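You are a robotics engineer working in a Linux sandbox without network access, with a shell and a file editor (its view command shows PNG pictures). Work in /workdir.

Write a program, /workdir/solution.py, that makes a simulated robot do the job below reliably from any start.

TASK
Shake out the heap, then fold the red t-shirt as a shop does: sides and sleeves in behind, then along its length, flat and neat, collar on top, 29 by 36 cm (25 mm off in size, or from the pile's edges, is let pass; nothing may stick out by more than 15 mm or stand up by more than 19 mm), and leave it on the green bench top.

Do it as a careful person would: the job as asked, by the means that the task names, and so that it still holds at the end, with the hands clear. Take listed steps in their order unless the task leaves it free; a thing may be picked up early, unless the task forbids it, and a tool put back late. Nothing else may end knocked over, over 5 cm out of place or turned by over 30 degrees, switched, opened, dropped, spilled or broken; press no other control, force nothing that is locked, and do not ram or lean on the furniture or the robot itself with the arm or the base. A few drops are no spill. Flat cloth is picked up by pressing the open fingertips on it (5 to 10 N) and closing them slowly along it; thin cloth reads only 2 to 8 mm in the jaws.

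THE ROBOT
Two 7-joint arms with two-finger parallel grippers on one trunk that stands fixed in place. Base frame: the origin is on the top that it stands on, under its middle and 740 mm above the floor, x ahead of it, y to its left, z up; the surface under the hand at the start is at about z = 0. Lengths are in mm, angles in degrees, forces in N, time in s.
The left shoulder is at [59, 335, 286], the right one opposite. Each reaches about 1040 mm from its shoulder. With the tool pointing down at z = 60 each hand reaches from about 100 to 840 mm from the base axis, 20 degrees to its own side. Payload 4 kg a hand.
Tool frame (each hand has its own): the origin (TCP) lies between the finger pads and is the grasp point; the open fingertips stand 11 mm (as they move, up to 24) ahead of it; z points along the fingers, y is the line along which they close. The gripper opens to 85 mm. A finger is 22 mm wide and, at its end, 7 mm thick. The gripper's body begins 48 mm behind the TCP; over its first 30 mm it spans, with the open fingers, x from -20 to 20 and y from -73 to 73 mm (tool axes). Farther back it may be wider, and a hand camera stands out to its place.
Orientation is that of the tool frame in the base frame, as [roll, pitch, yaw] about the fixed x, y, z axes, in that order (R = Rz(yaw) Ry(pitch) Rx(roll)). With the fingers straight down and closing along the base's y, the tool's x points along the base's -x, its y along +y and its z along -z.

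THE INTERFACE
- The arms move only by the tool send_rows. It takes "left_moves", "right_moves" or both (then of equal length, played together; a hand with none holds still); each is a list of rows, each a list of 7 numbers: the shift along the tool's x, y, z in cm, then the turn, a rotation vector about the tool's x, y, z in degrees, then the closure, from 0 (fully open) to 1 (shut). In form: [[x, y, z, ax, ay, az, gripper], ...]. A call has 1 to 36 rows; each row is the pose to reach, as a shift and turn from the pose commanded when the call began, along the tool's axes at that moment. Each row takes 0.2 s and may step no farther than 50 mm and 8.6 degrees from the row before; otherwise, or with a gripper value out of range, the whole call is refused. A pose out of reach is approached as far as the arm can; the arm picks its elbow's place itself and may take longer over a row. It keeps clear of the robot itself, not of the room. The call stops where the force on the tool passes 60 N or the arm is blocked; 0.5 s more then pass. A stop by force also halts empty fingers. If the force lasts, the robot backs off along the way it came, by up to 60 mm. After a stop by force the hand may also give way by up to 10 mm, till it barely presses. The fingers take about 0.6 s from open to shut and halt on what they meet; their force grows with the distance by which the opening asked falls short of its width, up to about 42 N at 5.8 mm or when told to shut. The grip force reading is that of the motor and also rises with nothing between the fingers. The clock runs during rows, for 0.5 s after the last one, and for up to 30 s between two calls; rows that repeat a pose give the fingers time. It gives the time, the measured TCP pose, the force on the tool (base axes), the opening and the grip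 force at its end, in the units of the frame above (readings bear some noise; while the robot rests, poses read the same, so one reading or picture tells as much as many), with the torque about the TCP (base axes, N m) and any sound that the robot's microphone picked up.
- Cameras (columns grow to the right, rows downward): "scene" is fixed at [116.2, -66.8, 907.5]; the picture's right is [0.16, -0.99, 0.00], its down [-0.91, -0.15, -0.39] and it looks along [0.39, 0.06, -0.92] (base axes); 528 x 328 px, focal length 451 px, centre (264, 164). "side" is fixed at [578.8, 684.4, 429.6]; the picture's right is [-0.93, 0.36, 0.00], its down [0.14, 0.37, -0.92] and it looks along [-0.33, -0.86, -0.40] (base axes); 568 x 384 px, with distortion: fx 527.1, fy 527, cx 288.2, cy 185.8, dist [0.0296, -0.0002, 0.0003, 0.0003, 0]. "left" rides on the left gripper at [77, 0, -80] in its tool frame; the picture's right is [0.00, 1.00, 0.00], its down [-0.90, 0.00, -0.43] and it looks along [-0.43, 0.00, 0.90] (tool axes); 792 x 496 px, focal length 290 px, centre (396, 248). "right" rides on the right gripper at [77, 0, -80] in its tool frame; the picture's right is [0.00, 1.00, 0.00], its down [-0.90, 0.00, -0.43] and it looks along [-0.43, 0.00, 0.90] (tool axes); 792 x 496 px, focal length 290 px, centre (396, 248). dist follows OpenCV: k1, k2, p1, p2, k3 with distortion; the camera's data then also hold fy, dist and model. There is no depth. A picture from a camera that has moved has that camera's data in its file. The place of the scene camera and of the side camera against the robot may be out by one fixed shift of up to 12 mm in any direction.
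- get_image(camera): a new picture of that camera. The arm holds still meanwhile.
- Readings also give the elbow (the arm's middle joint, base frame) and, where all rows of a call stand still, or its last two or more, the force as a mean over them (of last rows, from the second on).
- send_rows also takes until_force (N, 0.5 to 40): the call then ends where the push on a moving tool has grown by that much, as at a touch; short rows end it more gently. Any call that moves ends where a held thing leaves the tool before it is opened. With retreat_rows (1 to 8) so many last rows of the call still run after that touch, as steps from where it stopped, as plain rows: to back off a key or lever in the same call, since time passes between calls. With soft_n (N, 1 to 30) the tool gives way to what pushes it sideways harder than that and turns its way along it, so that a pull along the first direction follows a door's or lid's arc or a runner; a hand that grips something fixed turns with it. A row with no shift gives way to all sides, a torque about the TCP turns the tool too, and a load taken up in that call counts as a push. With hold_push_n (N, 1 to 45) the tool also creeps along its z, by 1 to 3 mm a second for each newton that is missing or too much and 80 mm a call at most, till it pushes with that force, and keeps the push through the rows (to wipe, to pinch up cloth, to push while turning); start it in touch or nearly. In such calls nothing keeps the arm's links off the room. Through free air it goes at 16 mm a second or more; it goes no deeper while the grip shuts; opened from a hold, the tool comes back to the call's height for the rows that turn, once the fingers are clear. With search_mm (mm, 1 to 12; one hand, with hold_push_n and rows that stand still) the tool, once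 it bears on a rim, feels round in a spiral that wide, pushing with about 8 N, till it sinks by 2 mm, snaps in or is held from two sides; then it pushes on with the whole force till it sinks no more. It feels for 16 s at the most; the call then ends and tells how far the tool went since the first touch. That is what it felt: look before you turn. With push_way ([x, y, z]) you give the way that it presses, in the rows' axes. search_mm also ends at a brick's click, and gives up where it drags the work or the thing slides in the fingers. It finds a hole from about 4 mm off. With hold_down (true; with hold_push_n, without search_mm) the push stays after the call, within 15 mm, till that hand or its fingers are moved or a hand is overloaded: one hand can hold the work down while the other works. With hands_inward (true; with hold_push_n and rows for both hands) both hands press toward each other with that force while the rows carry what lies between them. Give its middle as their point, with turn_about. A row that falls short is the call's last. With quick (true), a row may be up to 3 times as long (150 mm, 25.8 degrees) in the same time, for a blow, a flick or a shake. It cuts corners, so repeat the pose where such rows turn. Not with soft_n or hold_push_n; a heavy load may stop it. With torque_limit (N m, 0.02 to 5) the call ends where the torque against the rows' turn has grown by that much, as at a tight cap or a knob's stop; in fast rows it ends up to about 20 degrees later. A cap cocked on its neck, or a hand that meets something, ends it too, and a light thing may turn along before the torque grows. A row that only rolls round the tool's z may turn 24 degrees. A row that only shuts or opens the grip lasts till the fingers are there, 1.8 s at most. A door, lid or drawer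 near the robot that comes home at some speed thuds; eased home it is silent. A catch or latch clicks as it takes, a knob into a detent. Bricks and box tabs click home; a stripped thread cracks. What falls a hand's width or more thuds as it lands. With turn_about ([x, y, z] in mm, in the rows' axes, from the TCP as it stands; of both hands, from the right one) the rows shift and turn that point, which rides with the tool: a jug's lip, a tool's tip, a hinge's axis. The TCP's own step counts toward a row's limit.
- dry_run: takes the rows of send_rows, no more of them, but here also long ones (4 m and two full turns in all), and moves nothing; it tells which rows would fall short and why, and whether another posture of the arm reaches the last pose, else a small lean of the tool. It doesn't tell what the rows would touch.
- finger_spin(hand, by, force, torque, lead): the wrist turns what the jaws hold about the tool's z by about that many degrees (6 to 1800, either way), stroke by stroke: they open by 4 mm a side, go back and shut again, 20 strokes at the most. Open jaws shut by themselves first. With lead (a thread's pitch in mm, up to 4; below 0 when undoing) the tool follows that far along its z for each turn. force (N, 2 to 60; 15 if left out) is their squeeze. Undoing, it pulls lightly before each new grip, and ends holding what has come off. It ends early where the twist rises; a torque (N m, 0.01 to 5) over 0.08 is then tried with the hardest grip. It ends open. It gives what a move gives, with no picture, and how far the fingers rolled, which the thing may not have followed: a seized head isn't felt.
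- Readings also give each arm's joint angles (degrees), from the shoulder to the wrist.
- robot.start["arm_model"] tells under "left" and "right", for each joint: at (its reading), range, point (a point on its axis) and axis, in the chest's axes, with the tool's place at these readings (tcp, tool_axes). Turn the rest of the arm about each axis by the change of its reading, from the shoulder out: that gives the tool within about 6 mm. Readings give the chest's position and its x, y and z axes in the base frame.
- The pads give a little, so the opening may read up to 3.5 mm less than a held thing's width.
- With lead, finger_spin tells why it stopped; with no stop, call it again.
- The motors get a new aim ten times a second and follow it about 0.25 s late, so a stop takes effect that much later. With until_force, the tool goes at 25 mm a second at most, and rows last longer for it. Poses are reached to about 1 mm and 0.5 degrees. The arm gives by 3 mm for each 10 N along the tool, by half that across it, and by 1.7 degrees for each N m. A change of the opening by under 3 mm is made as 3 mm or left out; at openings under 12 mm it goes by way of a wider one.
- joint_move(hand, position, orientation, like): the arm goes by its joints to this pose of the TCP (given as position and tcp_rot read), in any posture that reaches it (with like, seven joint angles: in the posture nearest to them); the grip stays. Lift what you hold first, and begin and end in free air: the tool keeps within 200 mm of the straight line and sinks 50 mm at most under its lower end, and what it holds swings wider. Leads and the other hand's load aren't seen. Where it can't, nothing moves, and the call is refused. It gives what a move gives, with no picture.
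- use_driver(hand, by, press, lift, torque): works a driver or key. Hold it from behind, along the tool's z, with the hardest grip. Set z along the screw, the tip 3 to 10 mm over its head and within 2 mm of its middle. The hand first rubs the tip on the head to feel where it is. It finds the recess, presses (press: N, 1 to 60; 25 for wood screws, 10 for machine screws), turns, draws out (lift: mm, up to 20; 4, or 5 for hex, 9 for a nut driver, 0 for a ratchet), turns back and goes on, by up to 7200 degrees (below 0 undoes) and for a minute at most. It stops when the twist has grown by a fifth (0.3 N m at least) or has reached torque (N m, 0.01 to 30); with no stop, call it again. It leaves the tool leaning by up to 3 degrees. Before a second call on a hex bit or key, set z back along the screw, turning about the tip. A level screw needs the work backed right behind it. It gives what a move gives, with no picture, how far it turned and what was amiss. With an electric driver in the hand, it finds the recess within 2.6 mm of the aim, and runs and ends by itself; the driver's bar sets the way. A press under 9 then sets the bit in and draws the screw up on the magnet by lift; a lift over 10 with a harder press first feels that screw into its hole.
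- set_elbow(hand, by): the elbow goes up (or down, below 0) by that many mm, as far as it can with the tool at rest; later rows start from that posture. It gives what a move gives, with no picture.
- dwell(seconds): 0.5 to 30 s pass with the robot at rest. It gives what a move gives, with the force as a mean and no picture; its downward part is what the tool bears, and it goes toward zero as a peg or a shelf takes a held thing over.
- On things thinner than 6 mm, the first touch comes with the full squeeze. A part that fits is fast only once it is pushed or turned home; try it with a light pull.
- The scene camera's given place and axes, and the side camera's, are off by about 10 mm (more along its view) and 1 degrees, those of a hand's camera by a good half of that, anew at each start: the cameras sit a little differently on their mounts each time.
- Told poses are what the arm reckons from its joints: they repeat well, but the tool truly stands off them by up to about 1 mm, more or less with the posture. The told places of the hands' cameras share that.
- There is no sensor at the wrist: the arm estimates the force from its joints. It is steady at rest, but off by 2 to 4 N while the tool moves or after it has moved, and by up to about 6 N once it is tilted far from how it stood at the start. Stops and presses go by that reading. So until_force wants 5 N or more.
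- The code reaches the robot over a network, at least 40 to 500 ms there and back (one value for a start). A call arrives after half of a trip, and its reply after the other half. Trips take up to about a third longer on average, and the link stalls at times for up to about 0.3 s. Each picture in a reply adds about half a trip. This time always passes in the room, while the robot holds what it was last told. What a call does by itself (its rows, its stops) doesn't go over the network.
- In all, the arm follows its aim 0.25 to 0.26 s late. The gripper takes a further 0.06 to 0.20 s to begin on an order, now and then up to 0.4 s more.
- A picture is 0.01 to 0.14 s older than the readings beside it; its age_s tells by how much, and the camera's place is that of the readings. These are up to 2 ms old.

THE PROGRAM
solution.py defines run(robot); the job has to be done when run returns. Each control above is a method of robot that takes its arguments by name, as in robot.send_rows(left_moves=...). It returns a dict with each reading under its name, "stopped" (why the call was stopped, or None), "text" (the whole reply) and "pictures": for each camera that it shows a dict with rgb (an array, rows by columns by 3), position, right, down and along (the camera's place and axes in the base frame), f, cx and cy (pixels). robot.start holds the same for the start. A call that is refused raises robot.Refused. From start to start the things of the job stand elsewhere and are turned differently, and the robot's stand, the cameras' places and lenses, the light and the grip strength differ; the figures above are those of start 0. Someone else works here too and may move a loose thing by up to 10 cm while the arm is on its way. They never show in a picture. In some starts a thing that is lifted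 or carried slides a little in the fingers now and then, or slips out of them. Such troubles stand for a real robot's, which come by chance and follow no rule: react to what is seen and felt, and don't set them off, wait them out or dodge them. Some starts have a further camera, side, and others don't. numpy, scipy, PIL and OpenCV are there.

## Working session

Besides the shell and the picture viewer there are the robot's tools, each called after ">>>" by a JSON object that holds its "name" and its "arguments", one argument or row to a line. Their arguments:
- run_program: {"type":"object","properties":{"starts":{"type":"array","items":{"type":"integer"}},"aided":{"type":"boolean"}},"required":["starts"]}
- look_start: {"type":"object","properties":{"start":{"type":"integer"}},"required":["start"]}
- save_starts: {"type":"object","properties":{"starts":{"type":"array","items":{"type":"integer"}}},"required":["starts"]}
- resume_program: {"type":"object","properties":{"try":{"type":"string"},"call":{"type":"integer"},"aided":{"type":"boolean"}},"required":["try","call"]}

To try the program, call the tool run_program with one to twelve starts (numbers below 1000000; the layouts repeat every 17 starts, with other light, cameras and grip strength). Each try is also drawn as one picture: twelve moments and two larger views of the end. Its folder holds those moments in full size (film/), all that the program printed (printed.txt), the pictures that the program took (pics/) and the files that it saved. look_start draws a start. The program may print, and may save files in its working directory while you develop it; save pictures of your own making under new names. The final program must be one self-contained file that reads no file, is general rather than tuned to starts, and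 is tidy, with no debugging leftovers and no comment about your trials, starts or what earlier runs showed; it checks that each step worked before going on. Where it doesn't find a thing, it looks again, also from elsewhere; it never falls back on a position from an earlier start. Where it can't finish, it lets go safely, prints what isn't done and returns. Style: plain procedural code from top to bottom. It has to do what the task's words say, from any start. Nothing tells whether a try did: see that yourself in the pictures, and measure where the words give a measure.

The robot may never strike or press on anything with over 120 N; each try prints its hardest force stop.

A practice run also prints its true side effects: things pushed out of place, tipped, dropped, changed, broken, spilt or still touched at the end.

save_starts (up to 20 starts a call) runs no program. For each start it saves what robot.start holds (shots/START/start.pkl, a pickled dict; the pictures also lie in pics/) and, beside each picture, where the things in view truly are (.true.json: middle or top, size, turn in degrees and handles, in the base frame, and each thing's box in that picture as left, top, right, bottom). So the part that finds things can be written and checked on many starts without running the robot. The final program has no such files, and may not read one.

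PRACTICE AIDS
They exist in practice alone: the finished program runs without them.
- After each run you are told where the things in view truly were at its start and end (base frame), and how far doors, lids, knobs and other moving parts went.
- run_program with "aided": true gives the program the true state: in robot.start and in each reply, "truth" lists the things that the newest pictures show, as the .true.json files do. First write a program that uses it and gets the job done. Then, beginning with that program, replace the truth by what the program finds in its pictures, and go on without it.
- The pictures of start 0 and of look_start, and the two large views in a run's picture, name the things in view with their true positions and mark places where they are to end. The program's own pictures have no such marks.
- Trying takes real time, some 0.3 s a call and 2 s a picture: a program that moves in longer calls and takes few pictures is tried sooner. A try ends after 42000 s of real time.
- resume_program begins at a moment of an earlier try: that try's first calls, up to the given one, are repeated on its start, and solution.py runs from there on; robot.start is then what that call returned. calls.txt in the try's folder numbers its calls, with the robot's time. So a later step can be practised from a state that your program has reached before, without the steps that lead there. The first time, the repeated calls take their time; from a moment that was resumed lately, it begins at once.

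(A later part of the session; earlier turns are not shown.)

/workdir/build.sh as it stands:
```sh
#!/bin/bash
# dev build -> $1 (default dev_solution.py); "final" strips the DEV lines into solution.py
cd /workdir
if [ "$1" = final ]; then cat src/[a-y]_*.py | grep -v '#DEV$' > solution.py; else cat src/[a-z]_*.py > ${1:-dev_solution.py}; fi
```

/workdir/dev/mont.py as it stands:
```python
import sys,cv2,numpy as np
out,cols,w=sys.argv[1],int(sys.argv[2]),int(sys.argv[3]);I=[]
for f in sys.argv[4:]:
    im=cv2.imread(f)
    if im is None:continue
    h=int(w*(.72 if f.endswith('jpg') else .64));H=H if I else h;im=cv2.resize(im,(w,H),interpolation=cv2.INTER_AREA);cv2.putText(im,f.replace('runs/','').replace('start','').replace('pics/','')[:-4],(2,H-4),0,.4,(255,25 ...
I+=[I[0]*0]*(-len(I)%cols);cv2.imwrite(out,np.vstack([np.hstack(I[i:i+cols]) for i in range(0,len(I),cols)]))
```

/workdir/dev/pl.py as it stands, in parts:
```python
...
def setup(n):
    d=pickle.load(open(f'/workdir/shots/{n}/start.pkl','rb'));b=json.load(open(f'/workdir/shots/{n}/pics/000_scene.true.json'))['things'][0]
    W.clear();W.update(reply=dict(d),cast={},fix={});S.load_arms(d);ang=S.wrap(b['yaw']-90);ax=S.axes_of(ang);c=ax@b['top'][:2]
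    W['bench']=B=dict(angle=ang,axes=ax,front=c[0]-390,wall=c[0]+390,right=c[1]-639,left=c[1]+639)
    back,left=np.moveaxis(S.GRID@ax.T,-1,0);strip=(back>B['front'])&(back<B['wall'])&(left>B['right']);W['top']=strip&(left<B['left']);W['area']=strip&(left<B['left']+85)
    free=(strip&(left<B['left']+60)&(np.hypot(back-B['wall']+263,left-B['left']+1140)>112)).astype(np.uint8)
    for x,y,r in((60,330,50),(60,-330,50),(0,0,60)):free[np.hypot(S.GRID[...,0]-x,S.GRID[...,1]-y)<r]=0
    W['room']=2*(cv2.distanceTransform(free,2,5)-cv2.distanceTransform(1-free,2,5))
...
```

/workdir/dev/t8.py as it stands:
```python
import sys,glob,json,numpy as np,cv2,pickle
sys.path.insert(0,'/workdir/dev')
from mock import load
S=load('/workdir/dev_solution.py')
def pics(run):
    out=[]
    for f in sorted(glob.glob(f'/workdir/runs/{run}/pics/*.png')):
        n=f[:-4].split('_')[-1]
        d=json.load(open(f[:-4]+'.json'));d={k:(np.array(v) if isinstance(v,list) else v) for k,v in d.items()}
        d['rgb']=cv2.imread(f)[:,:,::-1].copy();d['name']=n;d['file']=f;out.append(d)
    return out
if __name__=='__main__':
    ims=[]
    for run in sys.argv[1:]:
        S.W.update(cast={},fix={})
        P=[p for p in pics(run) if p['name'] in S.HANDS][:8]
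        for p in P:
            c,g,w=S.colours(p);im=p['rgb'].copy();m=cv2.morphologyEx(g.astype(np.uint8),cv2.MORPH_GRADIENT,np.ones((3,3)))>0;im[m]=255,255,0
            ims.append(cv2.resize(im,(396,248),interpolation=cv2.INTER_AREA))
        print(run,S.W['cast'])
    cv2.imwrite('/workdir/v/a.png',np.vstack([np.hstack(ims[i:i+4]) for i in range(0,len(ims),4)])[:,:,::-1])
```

```bash
cd /workdir && python3 - <<'E'
import cv2,numpy as np
ims=[]
for f in ['runs/013_start22/pics/139_side.png','runs/013_start22/pics/141_side.png','runs/013_start22/pics/145_side.png','runs/013_start22/pics/154_side.png']:
    ims.append(cv2.imread(f))
import glob
fs=sorted(glob.glob('runs/013_start23/pics/*side.png'));print(fs)
for f in fs[-2:]:ims.append(cv2.imread(f))
while len(ims)%2:ims.append(ims[0]*0)
ims=[cv2.resize(i,(710,480)) for i in ims]
cv2.imwrite('v/b.png',np.vstack([np.hstack(ims[i:i+2]) for i in range(0,len(ims),2)]))
E
grep -E '^(=====|strip|pile|hem slid|    TS)' runs/013_start23/log.txt | cut -c1-330 | tail -7
```

```text
['runs/013_start23/pics/000_side.png', 'runs/013_start23/pics/047_side.png', 'runs/013_start23/pics/068_side.png', 'runs/013_start23/pics/084_side.png', 'runs/013_start23/pics/092_side.png', 'runs/013_start23/pics/096_side.png', 'runs/013_start23/pics/106_side.png', 'runs/013_start23/pics/116_side.png', 'runs/013_start23/pics/118_side.png', 'runs/013_start23/pics/122_side.png', 'runs/013_start23/pics/132_side.png']
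    TS {'name': 'red t-shirt', 'centre': [296.0, -97.0, 8.0], 'corners': [[87.0, 151.0, 12.0], [252.0, -484.0, 15.0], [501.0, -424.0, 2.0], [349.0, 204.0, 13.0]], 'top_z': 37.0, 'own_corners': [[421.0, -421.0, 23.0], [311.0, -460.0, 6.0], [307.0, 105.0, 7.0], [204.0, 34.0, 21.0]], 'lies_open': 0.53, 'neck': [212.0, 197.0, 2.0]}
===== 1 195.8
strip [694, 282] [16, 4] [6, 2] widths [284, 278, 277, 283, 283, 279, 278, 273, 270]
hem slid [ 0.  0. -2. -2.] lanes [146, 354] hem [536, 539, 107, 387]
    TS {'name': 'red t-shirt', 'centre': [352.0, -317.0, 13.0], 'corners': [[173.0, -225.0, 19.0], [259.0, -541.0, 9.0], [520.0, -476.0, 2.0], [440.0, -148.0, 15.0]], 'top_z': 49.0, 'own_corners': [[444.0, -473.0, 21.0], [327.0, -516.0, 7.0], [422.0, -344.0, 23.0], [326.0, -293.0, 5.0]], 'lies_open': 0.28, 'neck': [385.0, -471.0
===== 2 231.1
pile [350, 290] [2, 2] [6, 2] widths [289, 294, 292, 285]
```

View /workdir/v/b.png

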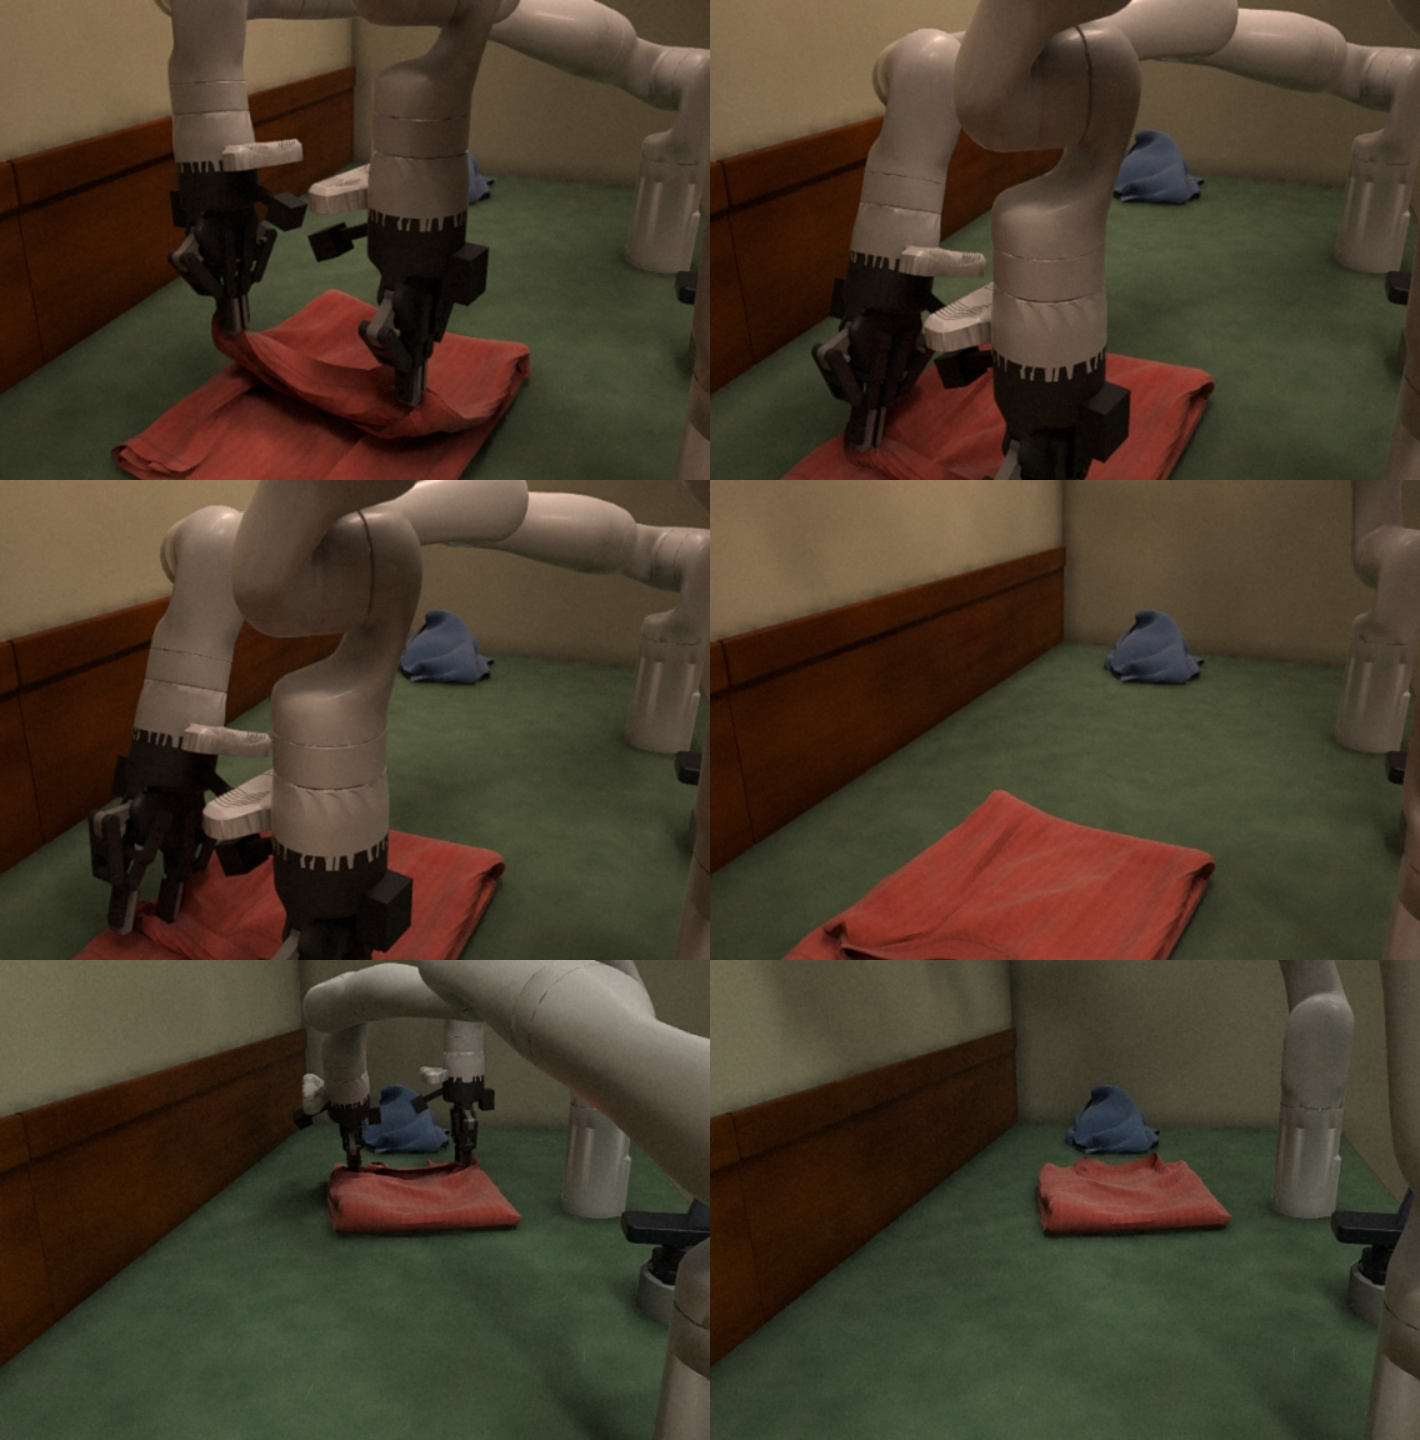

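```bash
cd /workdir && ls runs/013_start23/pics | grep png | tail -16 | tr '\n' ' '; python3 dev/mont.py v/b.png 2 700 runs/013_start22/pics/{137_left,138_right,142_left,143_right}.png runs/013_start23/pics/{114_*,115_*,119_*,120_*}.png; cat dev/t14.py | head -40
```

```text
107_scene.png 109_right.png 110_left.png 114_left.png 115_right.png 116_side.png 118_side.png 119_left.png 120_right.png 122_side.png 123_left.png 124_right.png 130_left.png 131_right.png 132_side.png 133_scene.png import sys; sys.path.insert(0,'/workdir/dev')
from t10 import *
ims=[]
for run in ('013_start30','013_start23','013_start22'):
    P,L=setup(run)
    c=[]
    for k,p in P.items():
        v=S.sample(p,p['free'].astype(np.float32),np.float32([[[0,0],[60,0],[-50,0],[0,60],[0,-60]]]),2.).min()
        if v>.9:c.append((np.hypot(*p['position'][:2]),k))
    for d,k in sorted(c)[:2]:
        im=np.ascontiguousarray(np.uint8(np.clip(hires(P[k],-120,180,-400,120,.9)*1.8,0,255)));px=lambda x,y:(int((120-y)/.9),int((180-x)/.9))
        for r in(48,60):cv2.circle(im,px(0,0),int(r/.9),(255,255,0))
        cv2.circle(im,px(60,-330),int(50/.9),(255,255,0));cv2.putText(im,f"{run} {k} {np.round(P[k]['position'])}",(2,14),0,.45,(255,255,255));ims.append(im)
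cv2.imwrite('/workdir/v/a.png',np.vstack([np.hstack(ims[i:i+2]) for i in range(0,len(ims)-1,2)])[:,:,::-1])
```

View /workdir/v/b.png

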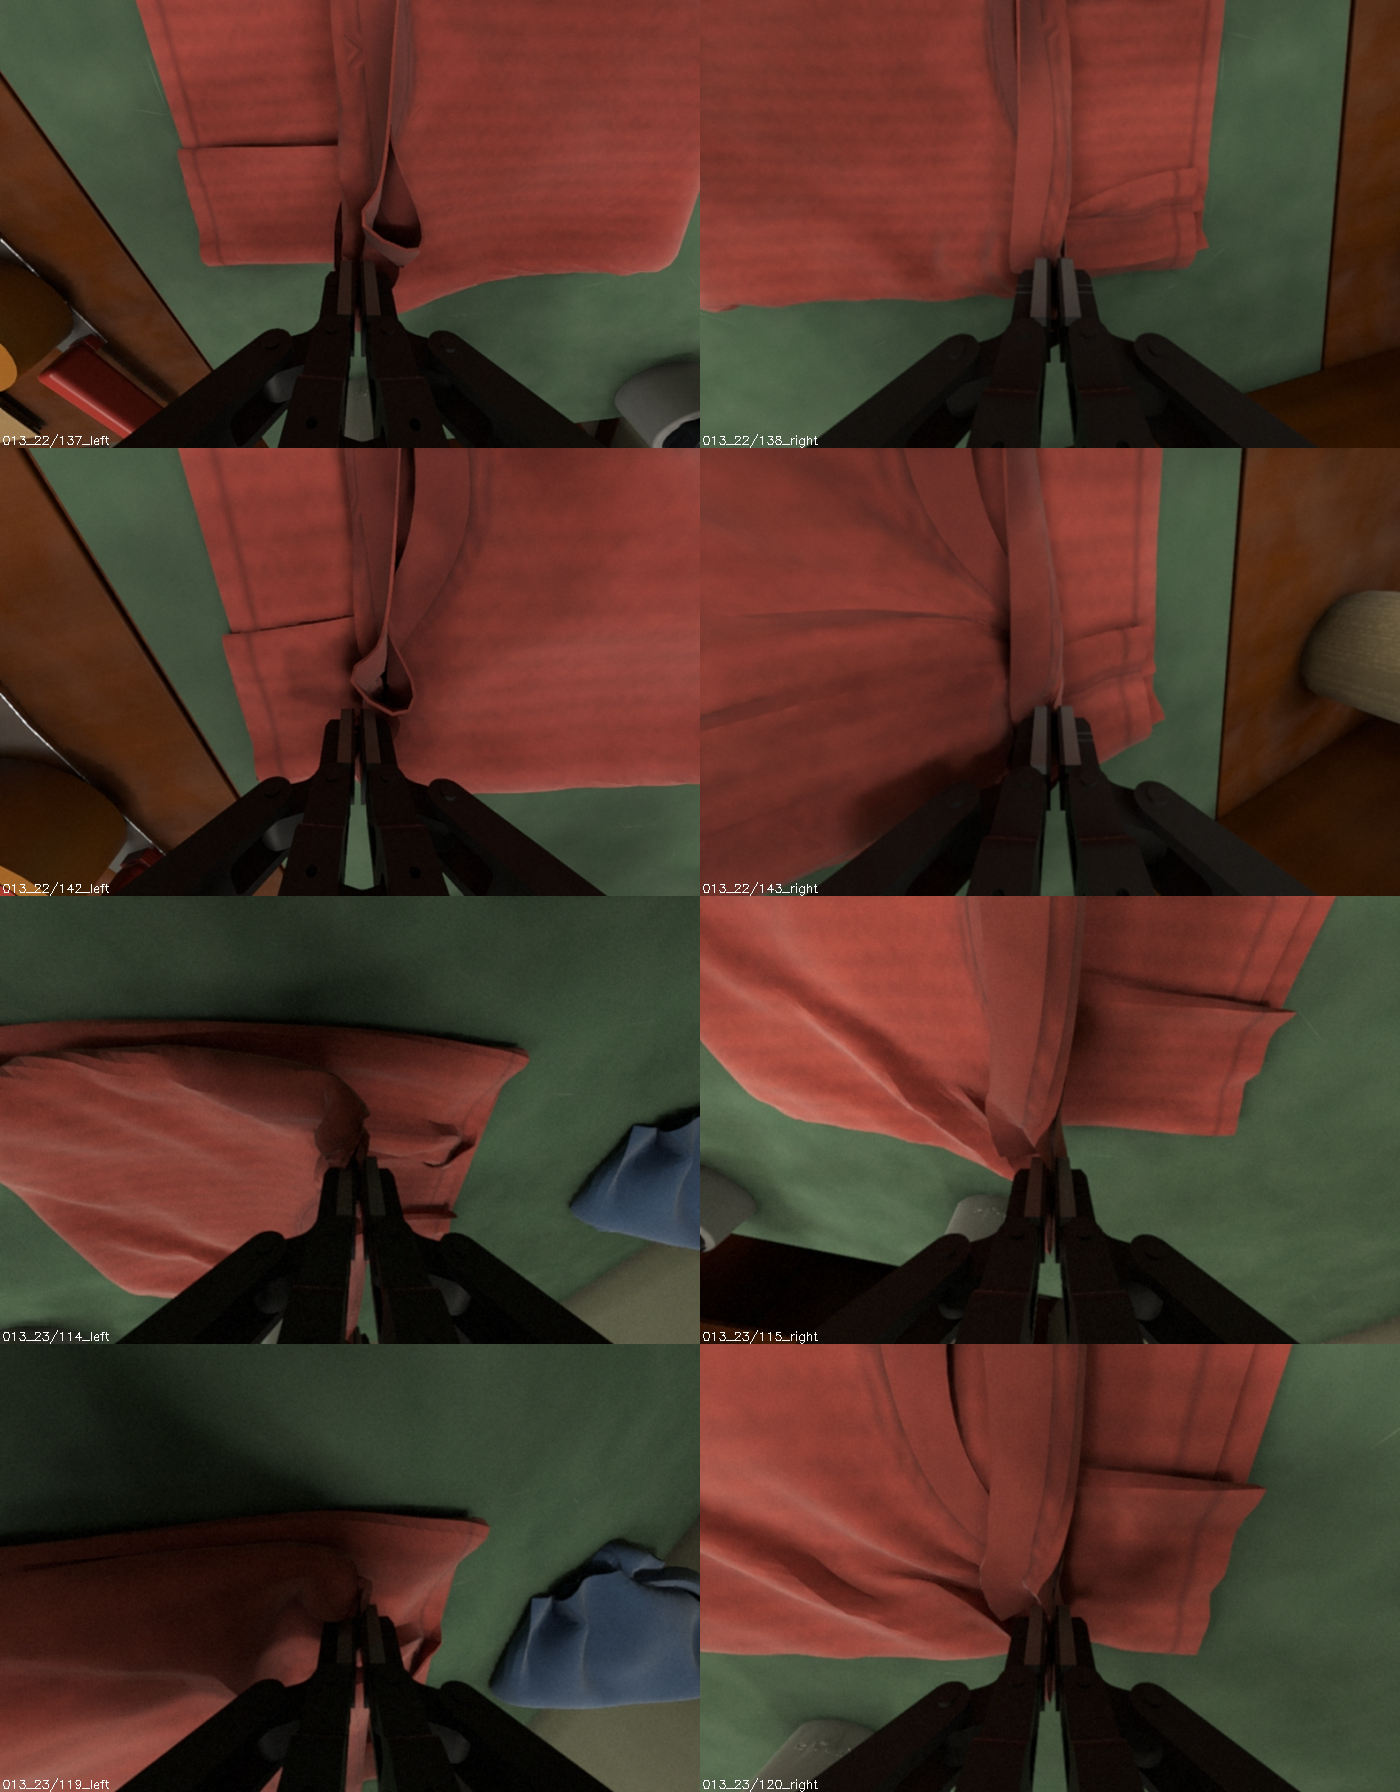

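```bash
cd /workdir && awk '/^===== 1/,0' runs/013_start23/log.txt | cut -c1-200 | grep -vE '^(choose|risk|unmoved)' | sed -n 1,34p; cat dev/t10.py | head -30
```

```text
===== 1 195.8
strip [694, 282] [16, 4] [6, 2] widths [284, 278, 277, 283, 283, 279, 278, 273, 270]
#reach_for:898 rows 15 clock 201.4 dt 8.7 real 30 miss 3  
    l [313, 201, 110, 15, 42, -1, 0] F [-0.1, -0.7, 3.2] w 41.5 q [73, 19, 59, 132, -26, 40, -10]
    r [111, 151, 110, 15, 42, 0, 0] F [0.1, 0.7, 0.3] w 42.5 q [62, 40, -37, 93, 27, 56, -92]
    T [[421, -421, 23], [311, -460, 6], [307, 105, 7], [204, 34, 21]] [212, 197, 2] 0.53 37.0
#pinch:932 rows 12 clock 210.4 dt 9.0 real 242 miss 2  
    l [317, 186, 18, 15, 0, -1, 0] F [-0.1, 0.6, -0.2] w 2.9 q [56, 33, 38, 136, -51, 26, 10]
    r [115, 135, 18, 15, 0, 0, 0] F [0.1, -0.7, -0.2] w 3.6 q [64, 46, -31, 101, 33, 42, -96]
    T [[421, -421, 23], [311, -459, 6], [307, 108, 8], [206, 38, 21]] [217, 179, 15] 0.52 43.0
#carry:817 rows 13 clock 213.9 dt 3.5 real 140 miss 3  
    l [444, -301, 85, 15, 0, -3, 11] F [-0.8, 0.5, 1.5] w 2.9 q [60, 71, 38, 24, -47, 87, -60]
    r [242, -351, 85, 15, 0, 0, 0] F [-0.4, 1.7, -0.3] w 3.6 q [-44, 20, -45, 138, 20, 40, -2]
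    T [[423, -421, 22], [311, -460, 6], [404, -262, 26], [307, -218, 5]] [344, -308, 89] 0.3 115.0
hem slid [ 0.  0. -2. -2.] lanes [146, 354] hem [536, 539, 107, 387]
#split:1420 rows 5 clock 217.4 dt 3.5 real 116 miss 3  
    l [470, -406, 21, 15, 0, -3, 11] F [0.6, -1.2, 1.5] w 2.9 q [63, 77, 37, 27, -54, 62, -56]
    r [268, -457, 21, 15, 0, 0, 0] F [0.0, 1.7, 1.1] w 3.6 q [-54, 31, -30, 138, 40, 23, 4]
    T [[446, -473, 24], [328, -516, 7], [422, -346, 22], [326, -294, 5]] [369, -413, 30] 0.28 51.0
#split:1420 rows 4 clock 220.5 dt 3.1 real 102 miss 4  
    l [472, -416, 21, 15, 42, -3, 11] F [0.6, -1.3, 1.0] w 41.5 q [63, 77, 37, 26, -54, 61, -57]
    r [271, -467, 21, 15, 42, 0, 0] F [0.1, 1.7, -0.5] w 42.0 q [-55, 31, -28, 138, 42, 22, 4]
    T [[443, -471, 25], [326, -515, 7], [422, -344, 23], [326, -293, 5]] [369, -415, 28] 0.28 49.0
#split:1420 rows 5 clock 223.0 dt 2.5 real 70 miss 3  
    l [487, -469, 110, 15, 42, -3, 11] F [1.3, -1.8, 0.5] w 41.5 q [64, 72, 35, 27, -55, 54, -56]
    r [285, -520, 110, 15, 42, 0, 0] F [1.3, 0.6, 0.3] w 42.0 q [-79, 22, -48, 127, 25, 40, 28]
    T [[444, -473, 21], [327, -516, 7], [422, -344, 23], [326, -293, 5]] [385, -471, 18] 0.28 49.0
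#travel:828 rows 15 clock 227.6 dt 4.6 real 19 miss 2  
    l [472, 130, 450, -75, 85, 0, 0] F [0.0, 0.8, 0.1] w 85.2 q [51, 18, 41, 59, -14, 101, 60]
    r [514, -294, 450, -75, 85, 0, 0] F [0.0, 0.3, -0.3] w 85.2 q [-20, 21, -41, 57, 15, 101, -90]
    T [[444, -473, 21], [327, -516, 7], [422, -344, 23], [326, -293, 5]] [385, -471, 18] 0.28 49.0
elbow left [51, 18, 41, 59, -14, 101, 60] [31, 17, 8, 58, -3, 99, 51] 229.6
elbow right [-20, 21, -41, 57, 15, 101, -90] [-11, 18, -26, 57, 9, 100, -86] 231.1
    TS {'name': 'red t-shirt', 'centre': [352.0, -317.0, 13.0], 'corners': [[173.0, -225.0, 19.0], [259.0, -541.0, 9.0], [520.0, -476.0, 2.0], [440.0, -148.0, 15.0]], 'top_z': 49.0, 'own_corners': [[4
import sys,re; sys.path.insert(0,'/workdir/dev')
from t8 import *
import ast
def setup(run):
    L=open(f'/workdir/runs/{run}/log.txt').read();S.log=lambda *a:None
    x=np.array(ast.literal_eval(re.search(r'^bench (\[.*?\])',L,re.M).group(1)))
    S.W.clear();S.W.update(cast={},fix=dict(zip(S.HANDS,x[5:].reshape(2,6))),state={h:np.array([0,0,0,0,85.]) for h in S.HANDS},shoulder={'left':np.array([60,330.]),'right':np.array([60,-330.])},reply={'clock':0})
    S.W['bench']=dict(angle=x[0],axes=S.axes_of(x[0]),front=x[1],wall=x[2],right=x[3],left=x[4])
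    P={int(p['file'].split('/')[-1][:3])+(.5 if p['name']=='right' and '000_' in p['file'] else 0):S.labelled(p,p['name']) for p in pics(run) if p['name'] in S.HANDS}
    S.map_room(list(P.values())[:8]);return P,L
def hires(p,x0=100,x1=740,y0=-620,y1=300,s=1):
    X,Y=np.meshgrid(np.arange(x1,x0,-s),np.arange(y1,y0,-s),indexing='ij')
    return S.sample(p,np.ascontiguousarray(p['rgb']),np.dstack([X,Y]).astype(np.float32),2.)
if __name__=='__main__':
    ims=[]
    for a in sys.argv[1:]:
        run,*ks=a.split(':');P,L=setup(run)
        for k in ks:
            im=np.ascontiguousarray(np.uint8(np.clip(hires(P[int(k)])*1.4,0,255)))
            for x in range(100,800,100):
                cv2.putText(im,str(x),(0,740-x),0,.35,(255,255,255))
                for y in range(-600,300,100):cv2.circle(im,(300-y,740-x),1,(255,255,255));cv2.putText(im,str(y),(300-y,10),0,.35,(255,255,255))
            ims.append(im)
    ims+=[ims[0]*0]*(len(ims)%2)
    cv2.imwrite('/workdir/v/a.png',np.vstack([np.hstack(ims[i:i+2]) for i in range(0,len(ims),2)])[:,:,::-1])
```

```bash
cd /workdir && sed -i 's/(0,0,60)):free/(0,0,50)):free/' dev/pl.py && ./build.sh && OMP_NUM_THREADS=1 timeout 550 python3 dev/or.py 700,780,840 2>&1 | cut -c1-160; grep -hE '^(stretch|chord)' runs/013_*/log.txt runs/010_*/log.txt | tr '\n' ';' | cut -c1-1800
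```

```text
0 0 700 total 9 7 [145, -196] 0 510 [560, 560] [(3, 0)] tries 1 1 t4
0 0 780 total 10 9 [140, -244] 0 513 [565, 565] [(3, 0)] tries 1 1 t4
0 0 840 total 11 9 [210, -76] -6 497 [455, 540] [(4, 0)] tries 1 1 t4
5 0 700 total 9 7 [145, -196] 0 510 [560, 560] [(3, 0)] tries 1 1 t4
5 0 780 total 12 10 [205, -112] -6 500 [465, 545] [(4, 0)] tries 1 1 t4
5 0 840 total 11 9 [210, -76] -6 497 [455, 540] [(4, 0)] tries 1 1 t4
9 0 700 total 9 7 [145, -196] 0 510 [560, 560] [(3, 0)] tries 1 1 t4
9 0 780 total 10 9 [140, -244] 0 513 [565, 565] [(3, 0)] tries 1 1 t4
9 0 840 total 11 9 [210, -76] -6 497 [455, 540] [(4, 0)] tries 1 1 t4
12 0 700 total 9 7 [140, 200] 0 513 [565, 565] [(3, 0)] tries 1 1 t4
12 0 780 total 10 9 [145, 236] 0 510 [560, 560] [(3, 0)] tries 1 1 t4
12 0 840 total 11 9 [140, 272] 0 513 [565, 565] [(3, 0)] tries 1 1 t4
6 0 700 total 12 10 [145, -196] 0 477 [510, 510] [(3, 0)] tries 1 1 t4
6 0 780 total 13 11 [140, -244] 0 480 [515, 515] [(4, 0)] tries 1 1 t4
6 0 840 total 15 13 [145, -256] -3 493 [490, 535] [(4, 0)] tries 1 1 t4
16 0 700 total 12 10 [145, -196] 0 477 [510, 510] [(3, 0)] tries 1 1 t4
16 0 780 total 14 12 [135, -244] 0 483 [520, 520] [(4, 1)] tries 1 1 t4
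16 0 840 total 17 15 [165, -208] -6 492 [450, 535] [(4, 0)] tries 1 1 t4
13 0 700 total 17 15 [120, -220] 6 487 [525, 455] [(5, 0)] tries 1 1 t4
13 0 780 total 25 22 [120, -232] -3 477 [470, 510] [(5, 1)] tries 1 1 t4
13 0 840 total 32 30 [115, -268] -3 480 [470, 515] [(4, 0)] tries 1 1 t4
3 0 700 total 94 91 [95, 164] -6 415 [380, 450] [(6, 1)] tries 1 1 t4
3 0 780 total 129 126 [135, 128] 6 372 [410, 335] [(6, 1)] tries 1 1 t4
3 0 840 total 138 135 [140, 104] 6 365 [405, 325] [(6, 1)] tries 1 1 t5
1 0 700 total 49 47 [215, 356] -15 465 [545, 385] [(4, 0)] tries 1 1 t4
1 0 780 total 79 74 [135, 248] -18 430 [510, 350] [(10, 2)] tries 3 3 t12
1 0 840 total 61 51 [135, 296] -36 510 [560, 460] [(21, 4)] tries 1 1 t8
4 0 700 total 39 34 [125, 200] -18 475 [555, 395] [(10, 1)] tries 1 1 t4
4 0 780 total 60 51 [170, 212] -27 452 [520, 385] [(19, 5)] tries 2 2 t9
4 0 840 total 65 55 [155, 224] -24 460 [540, 380] [(20, 6)] tries 2 2 t10
7 0 700 total 21 17 [175, 200] -21 492 [565, 420] [(6, 1)] tries 1 1 t6
7 0 780 total 33 29 [155, 188] -27 498 [565, 430] [(8, 1)] tries 1 1 t4
7 0 840 total 54 46 [150, 200] -24 500 [580, 420] [(15, 4)] tries 3 3 t13
14 0 700 total 70 67 [100, 212] -12 435 [515, 355] [(7, 1)] tries 1 1 t4
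14 0 780 total 80 76 [130, 236] -18 425 [505, 345] [(9, 1)] tries 1 1 t5
14 0 840 total 110 104 [130, 236] -18 410 [490, 330] [(12, 2)] tries 2 2 t8
chord 338 False;chord 602 True;stretch 622 1.6;stretch 652 0.9;stretch 682 2.2;stretch 712 4.4;stretch 742 3.7;stretch 772 3.4;stretch 802 5.7;stretch 832 8.3;stretch 446 -0.3;stretch 476 1.3;stretch 506 0.6;stretch 536 2.1;stretch 566 0.3;stretch 596 3.8;stretch 626 12.1;stretch 521 1.4;stretch 551 0.7;stretch 581 2.1;stretch 611 6.5;chord 322 False;chord 620 True;stretch 640 -0.7;stretch 670 2.5;stretch 700 0.4;stretch 730 2.7;stretch 760 5.6;stretch 790 7.5;stretch 613 -1.3;stretch 643 5.1;stretch 673 12.2;chord 656 True;stretch 676 0.3;stretch 706 1.1;stretch 736 0.3;stretch 766 1.3;stretch 796 4.1;stretch 826 7.8;stretch 608 3.0;stretch 638 5.2;stretch 668 12.1;chord 487 False;chord 482 False;chord 545 True;stretch 565 2.7;stretch 595 3.7;stretch 625 3.0;stretch 655 3.8;stretch 685 7.7;chord 563 False;chord 615 True;stretch 635 2.0;stretch 665 1.8;stretch 695 4.5;stretch 725 8.5;stretch 603 2.9;stretch 633 9.0;chord 320 True;chord 398 False;chord 639 True;stretch 659 2.2;stretch 689 7.4;chord 633 True;stretch 653 0.2;stretch 683 2.4;stretch 713 5.7;stretch 743 10.4;chord 348 False;chord 597 True;stretch 617 -0.3;stretch 647 -0.7;stretch 677 -0.8;stretch 707 -0.6;stretch 737 0.1;stretch 767 3.2;stretch 797 3.6;stretch 827 7.2;chord 631 True;stretch 651 0.2;stretch 681 1.2;stretch 711 2.6;stretch 741 4.2;stretch 771 10.1;stretch 614 3.5;stretch 644 6.9;chord 443 True;chord 645 True;stretch 665 -1.9;stretch 695 0.4;stretch 725 -0.0;stretch 755 4.4;stretch 785 8.8;stretch 595 -0.4;stretch 625 4.2;stretch 655 9.6;chord 327 False;chord 612 True;stretch 632 0.4;stretch 662 1.9;stretch 692 1.7;stretch 722 2.6;stretch 752 5.7;stretch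 782 9.7;stretch 610 -0.4;stretch 640 5.0;stretch 670 9.4;chord 636 True;stretch 656 0.7;stretch 686 0.6;stretch 716 0.6;stretch 746 4.1;stretc
```

View /workdir/v/a.png

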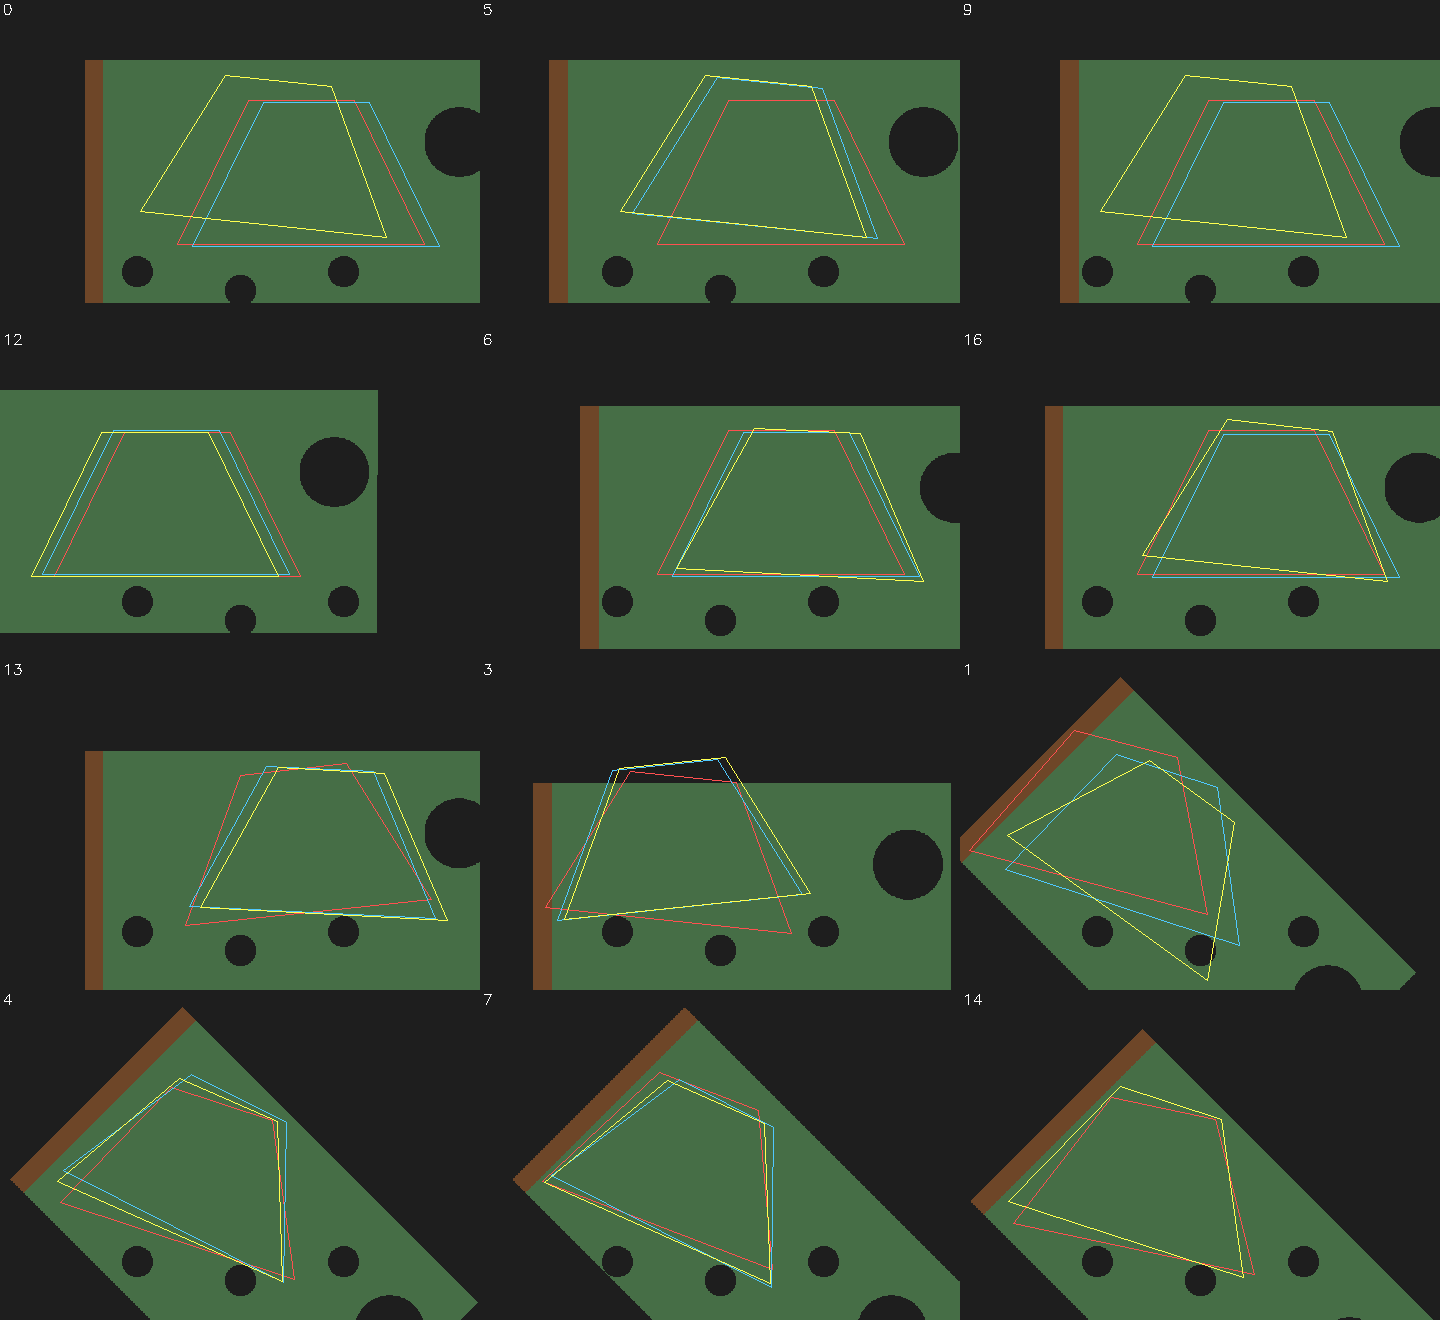

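```bash
cd /workdir && python3 - <<'E'
import cv2,numpy as np
def crop(f,x0,y0,w,h,s,g=1.5):return cv2.resize(np.uint8(np.clip(cv2.imread(f)[y0:y0+h,x0:x0+w]*g,0,255)),(int(w*s),int(h*s)),interpolation=cv2.INTER_CUBIC)
a=crop('runs/013_start23/pics/132_side.png',245,135,175,95,8)
b=[crop(f'runs/013_start{f}.png',0,0,792,496,700/792,1.3) for f in('23/pics/131_right','22/pics/152_left')]
cv2.imwrite('v/b.png',np.vstack([a,np.hstack([i[:438,:700] for i in b])]))
E
grep -nE '^(SHOULDER_GRIP|HEM_CORNER)' dev/src_wave3/c_shirt.py; ls runs/013_start23/film
```

```text
9:SHOULDER_GRIP, HEM_GRIP = np.array([WIDTH / 2 + 5, 65.0]), np.array([WIDTH / 2 + 10, LENGTH - 22])
10:HEM_CORNER, CUFF_CORNER, SLEEVE_ROOT = np.array([228, LENGTH - 20]), np.array([338, 188.0]), np.array([225, 112.0])
00_0s.png
01_16s.png
02_55s.png
03_73s.png
04_84s.png
05_100s.png
06_122s.png
07_152s.png
08_172s.png
09_194s.png
10_223s.png
11_232s.png
```

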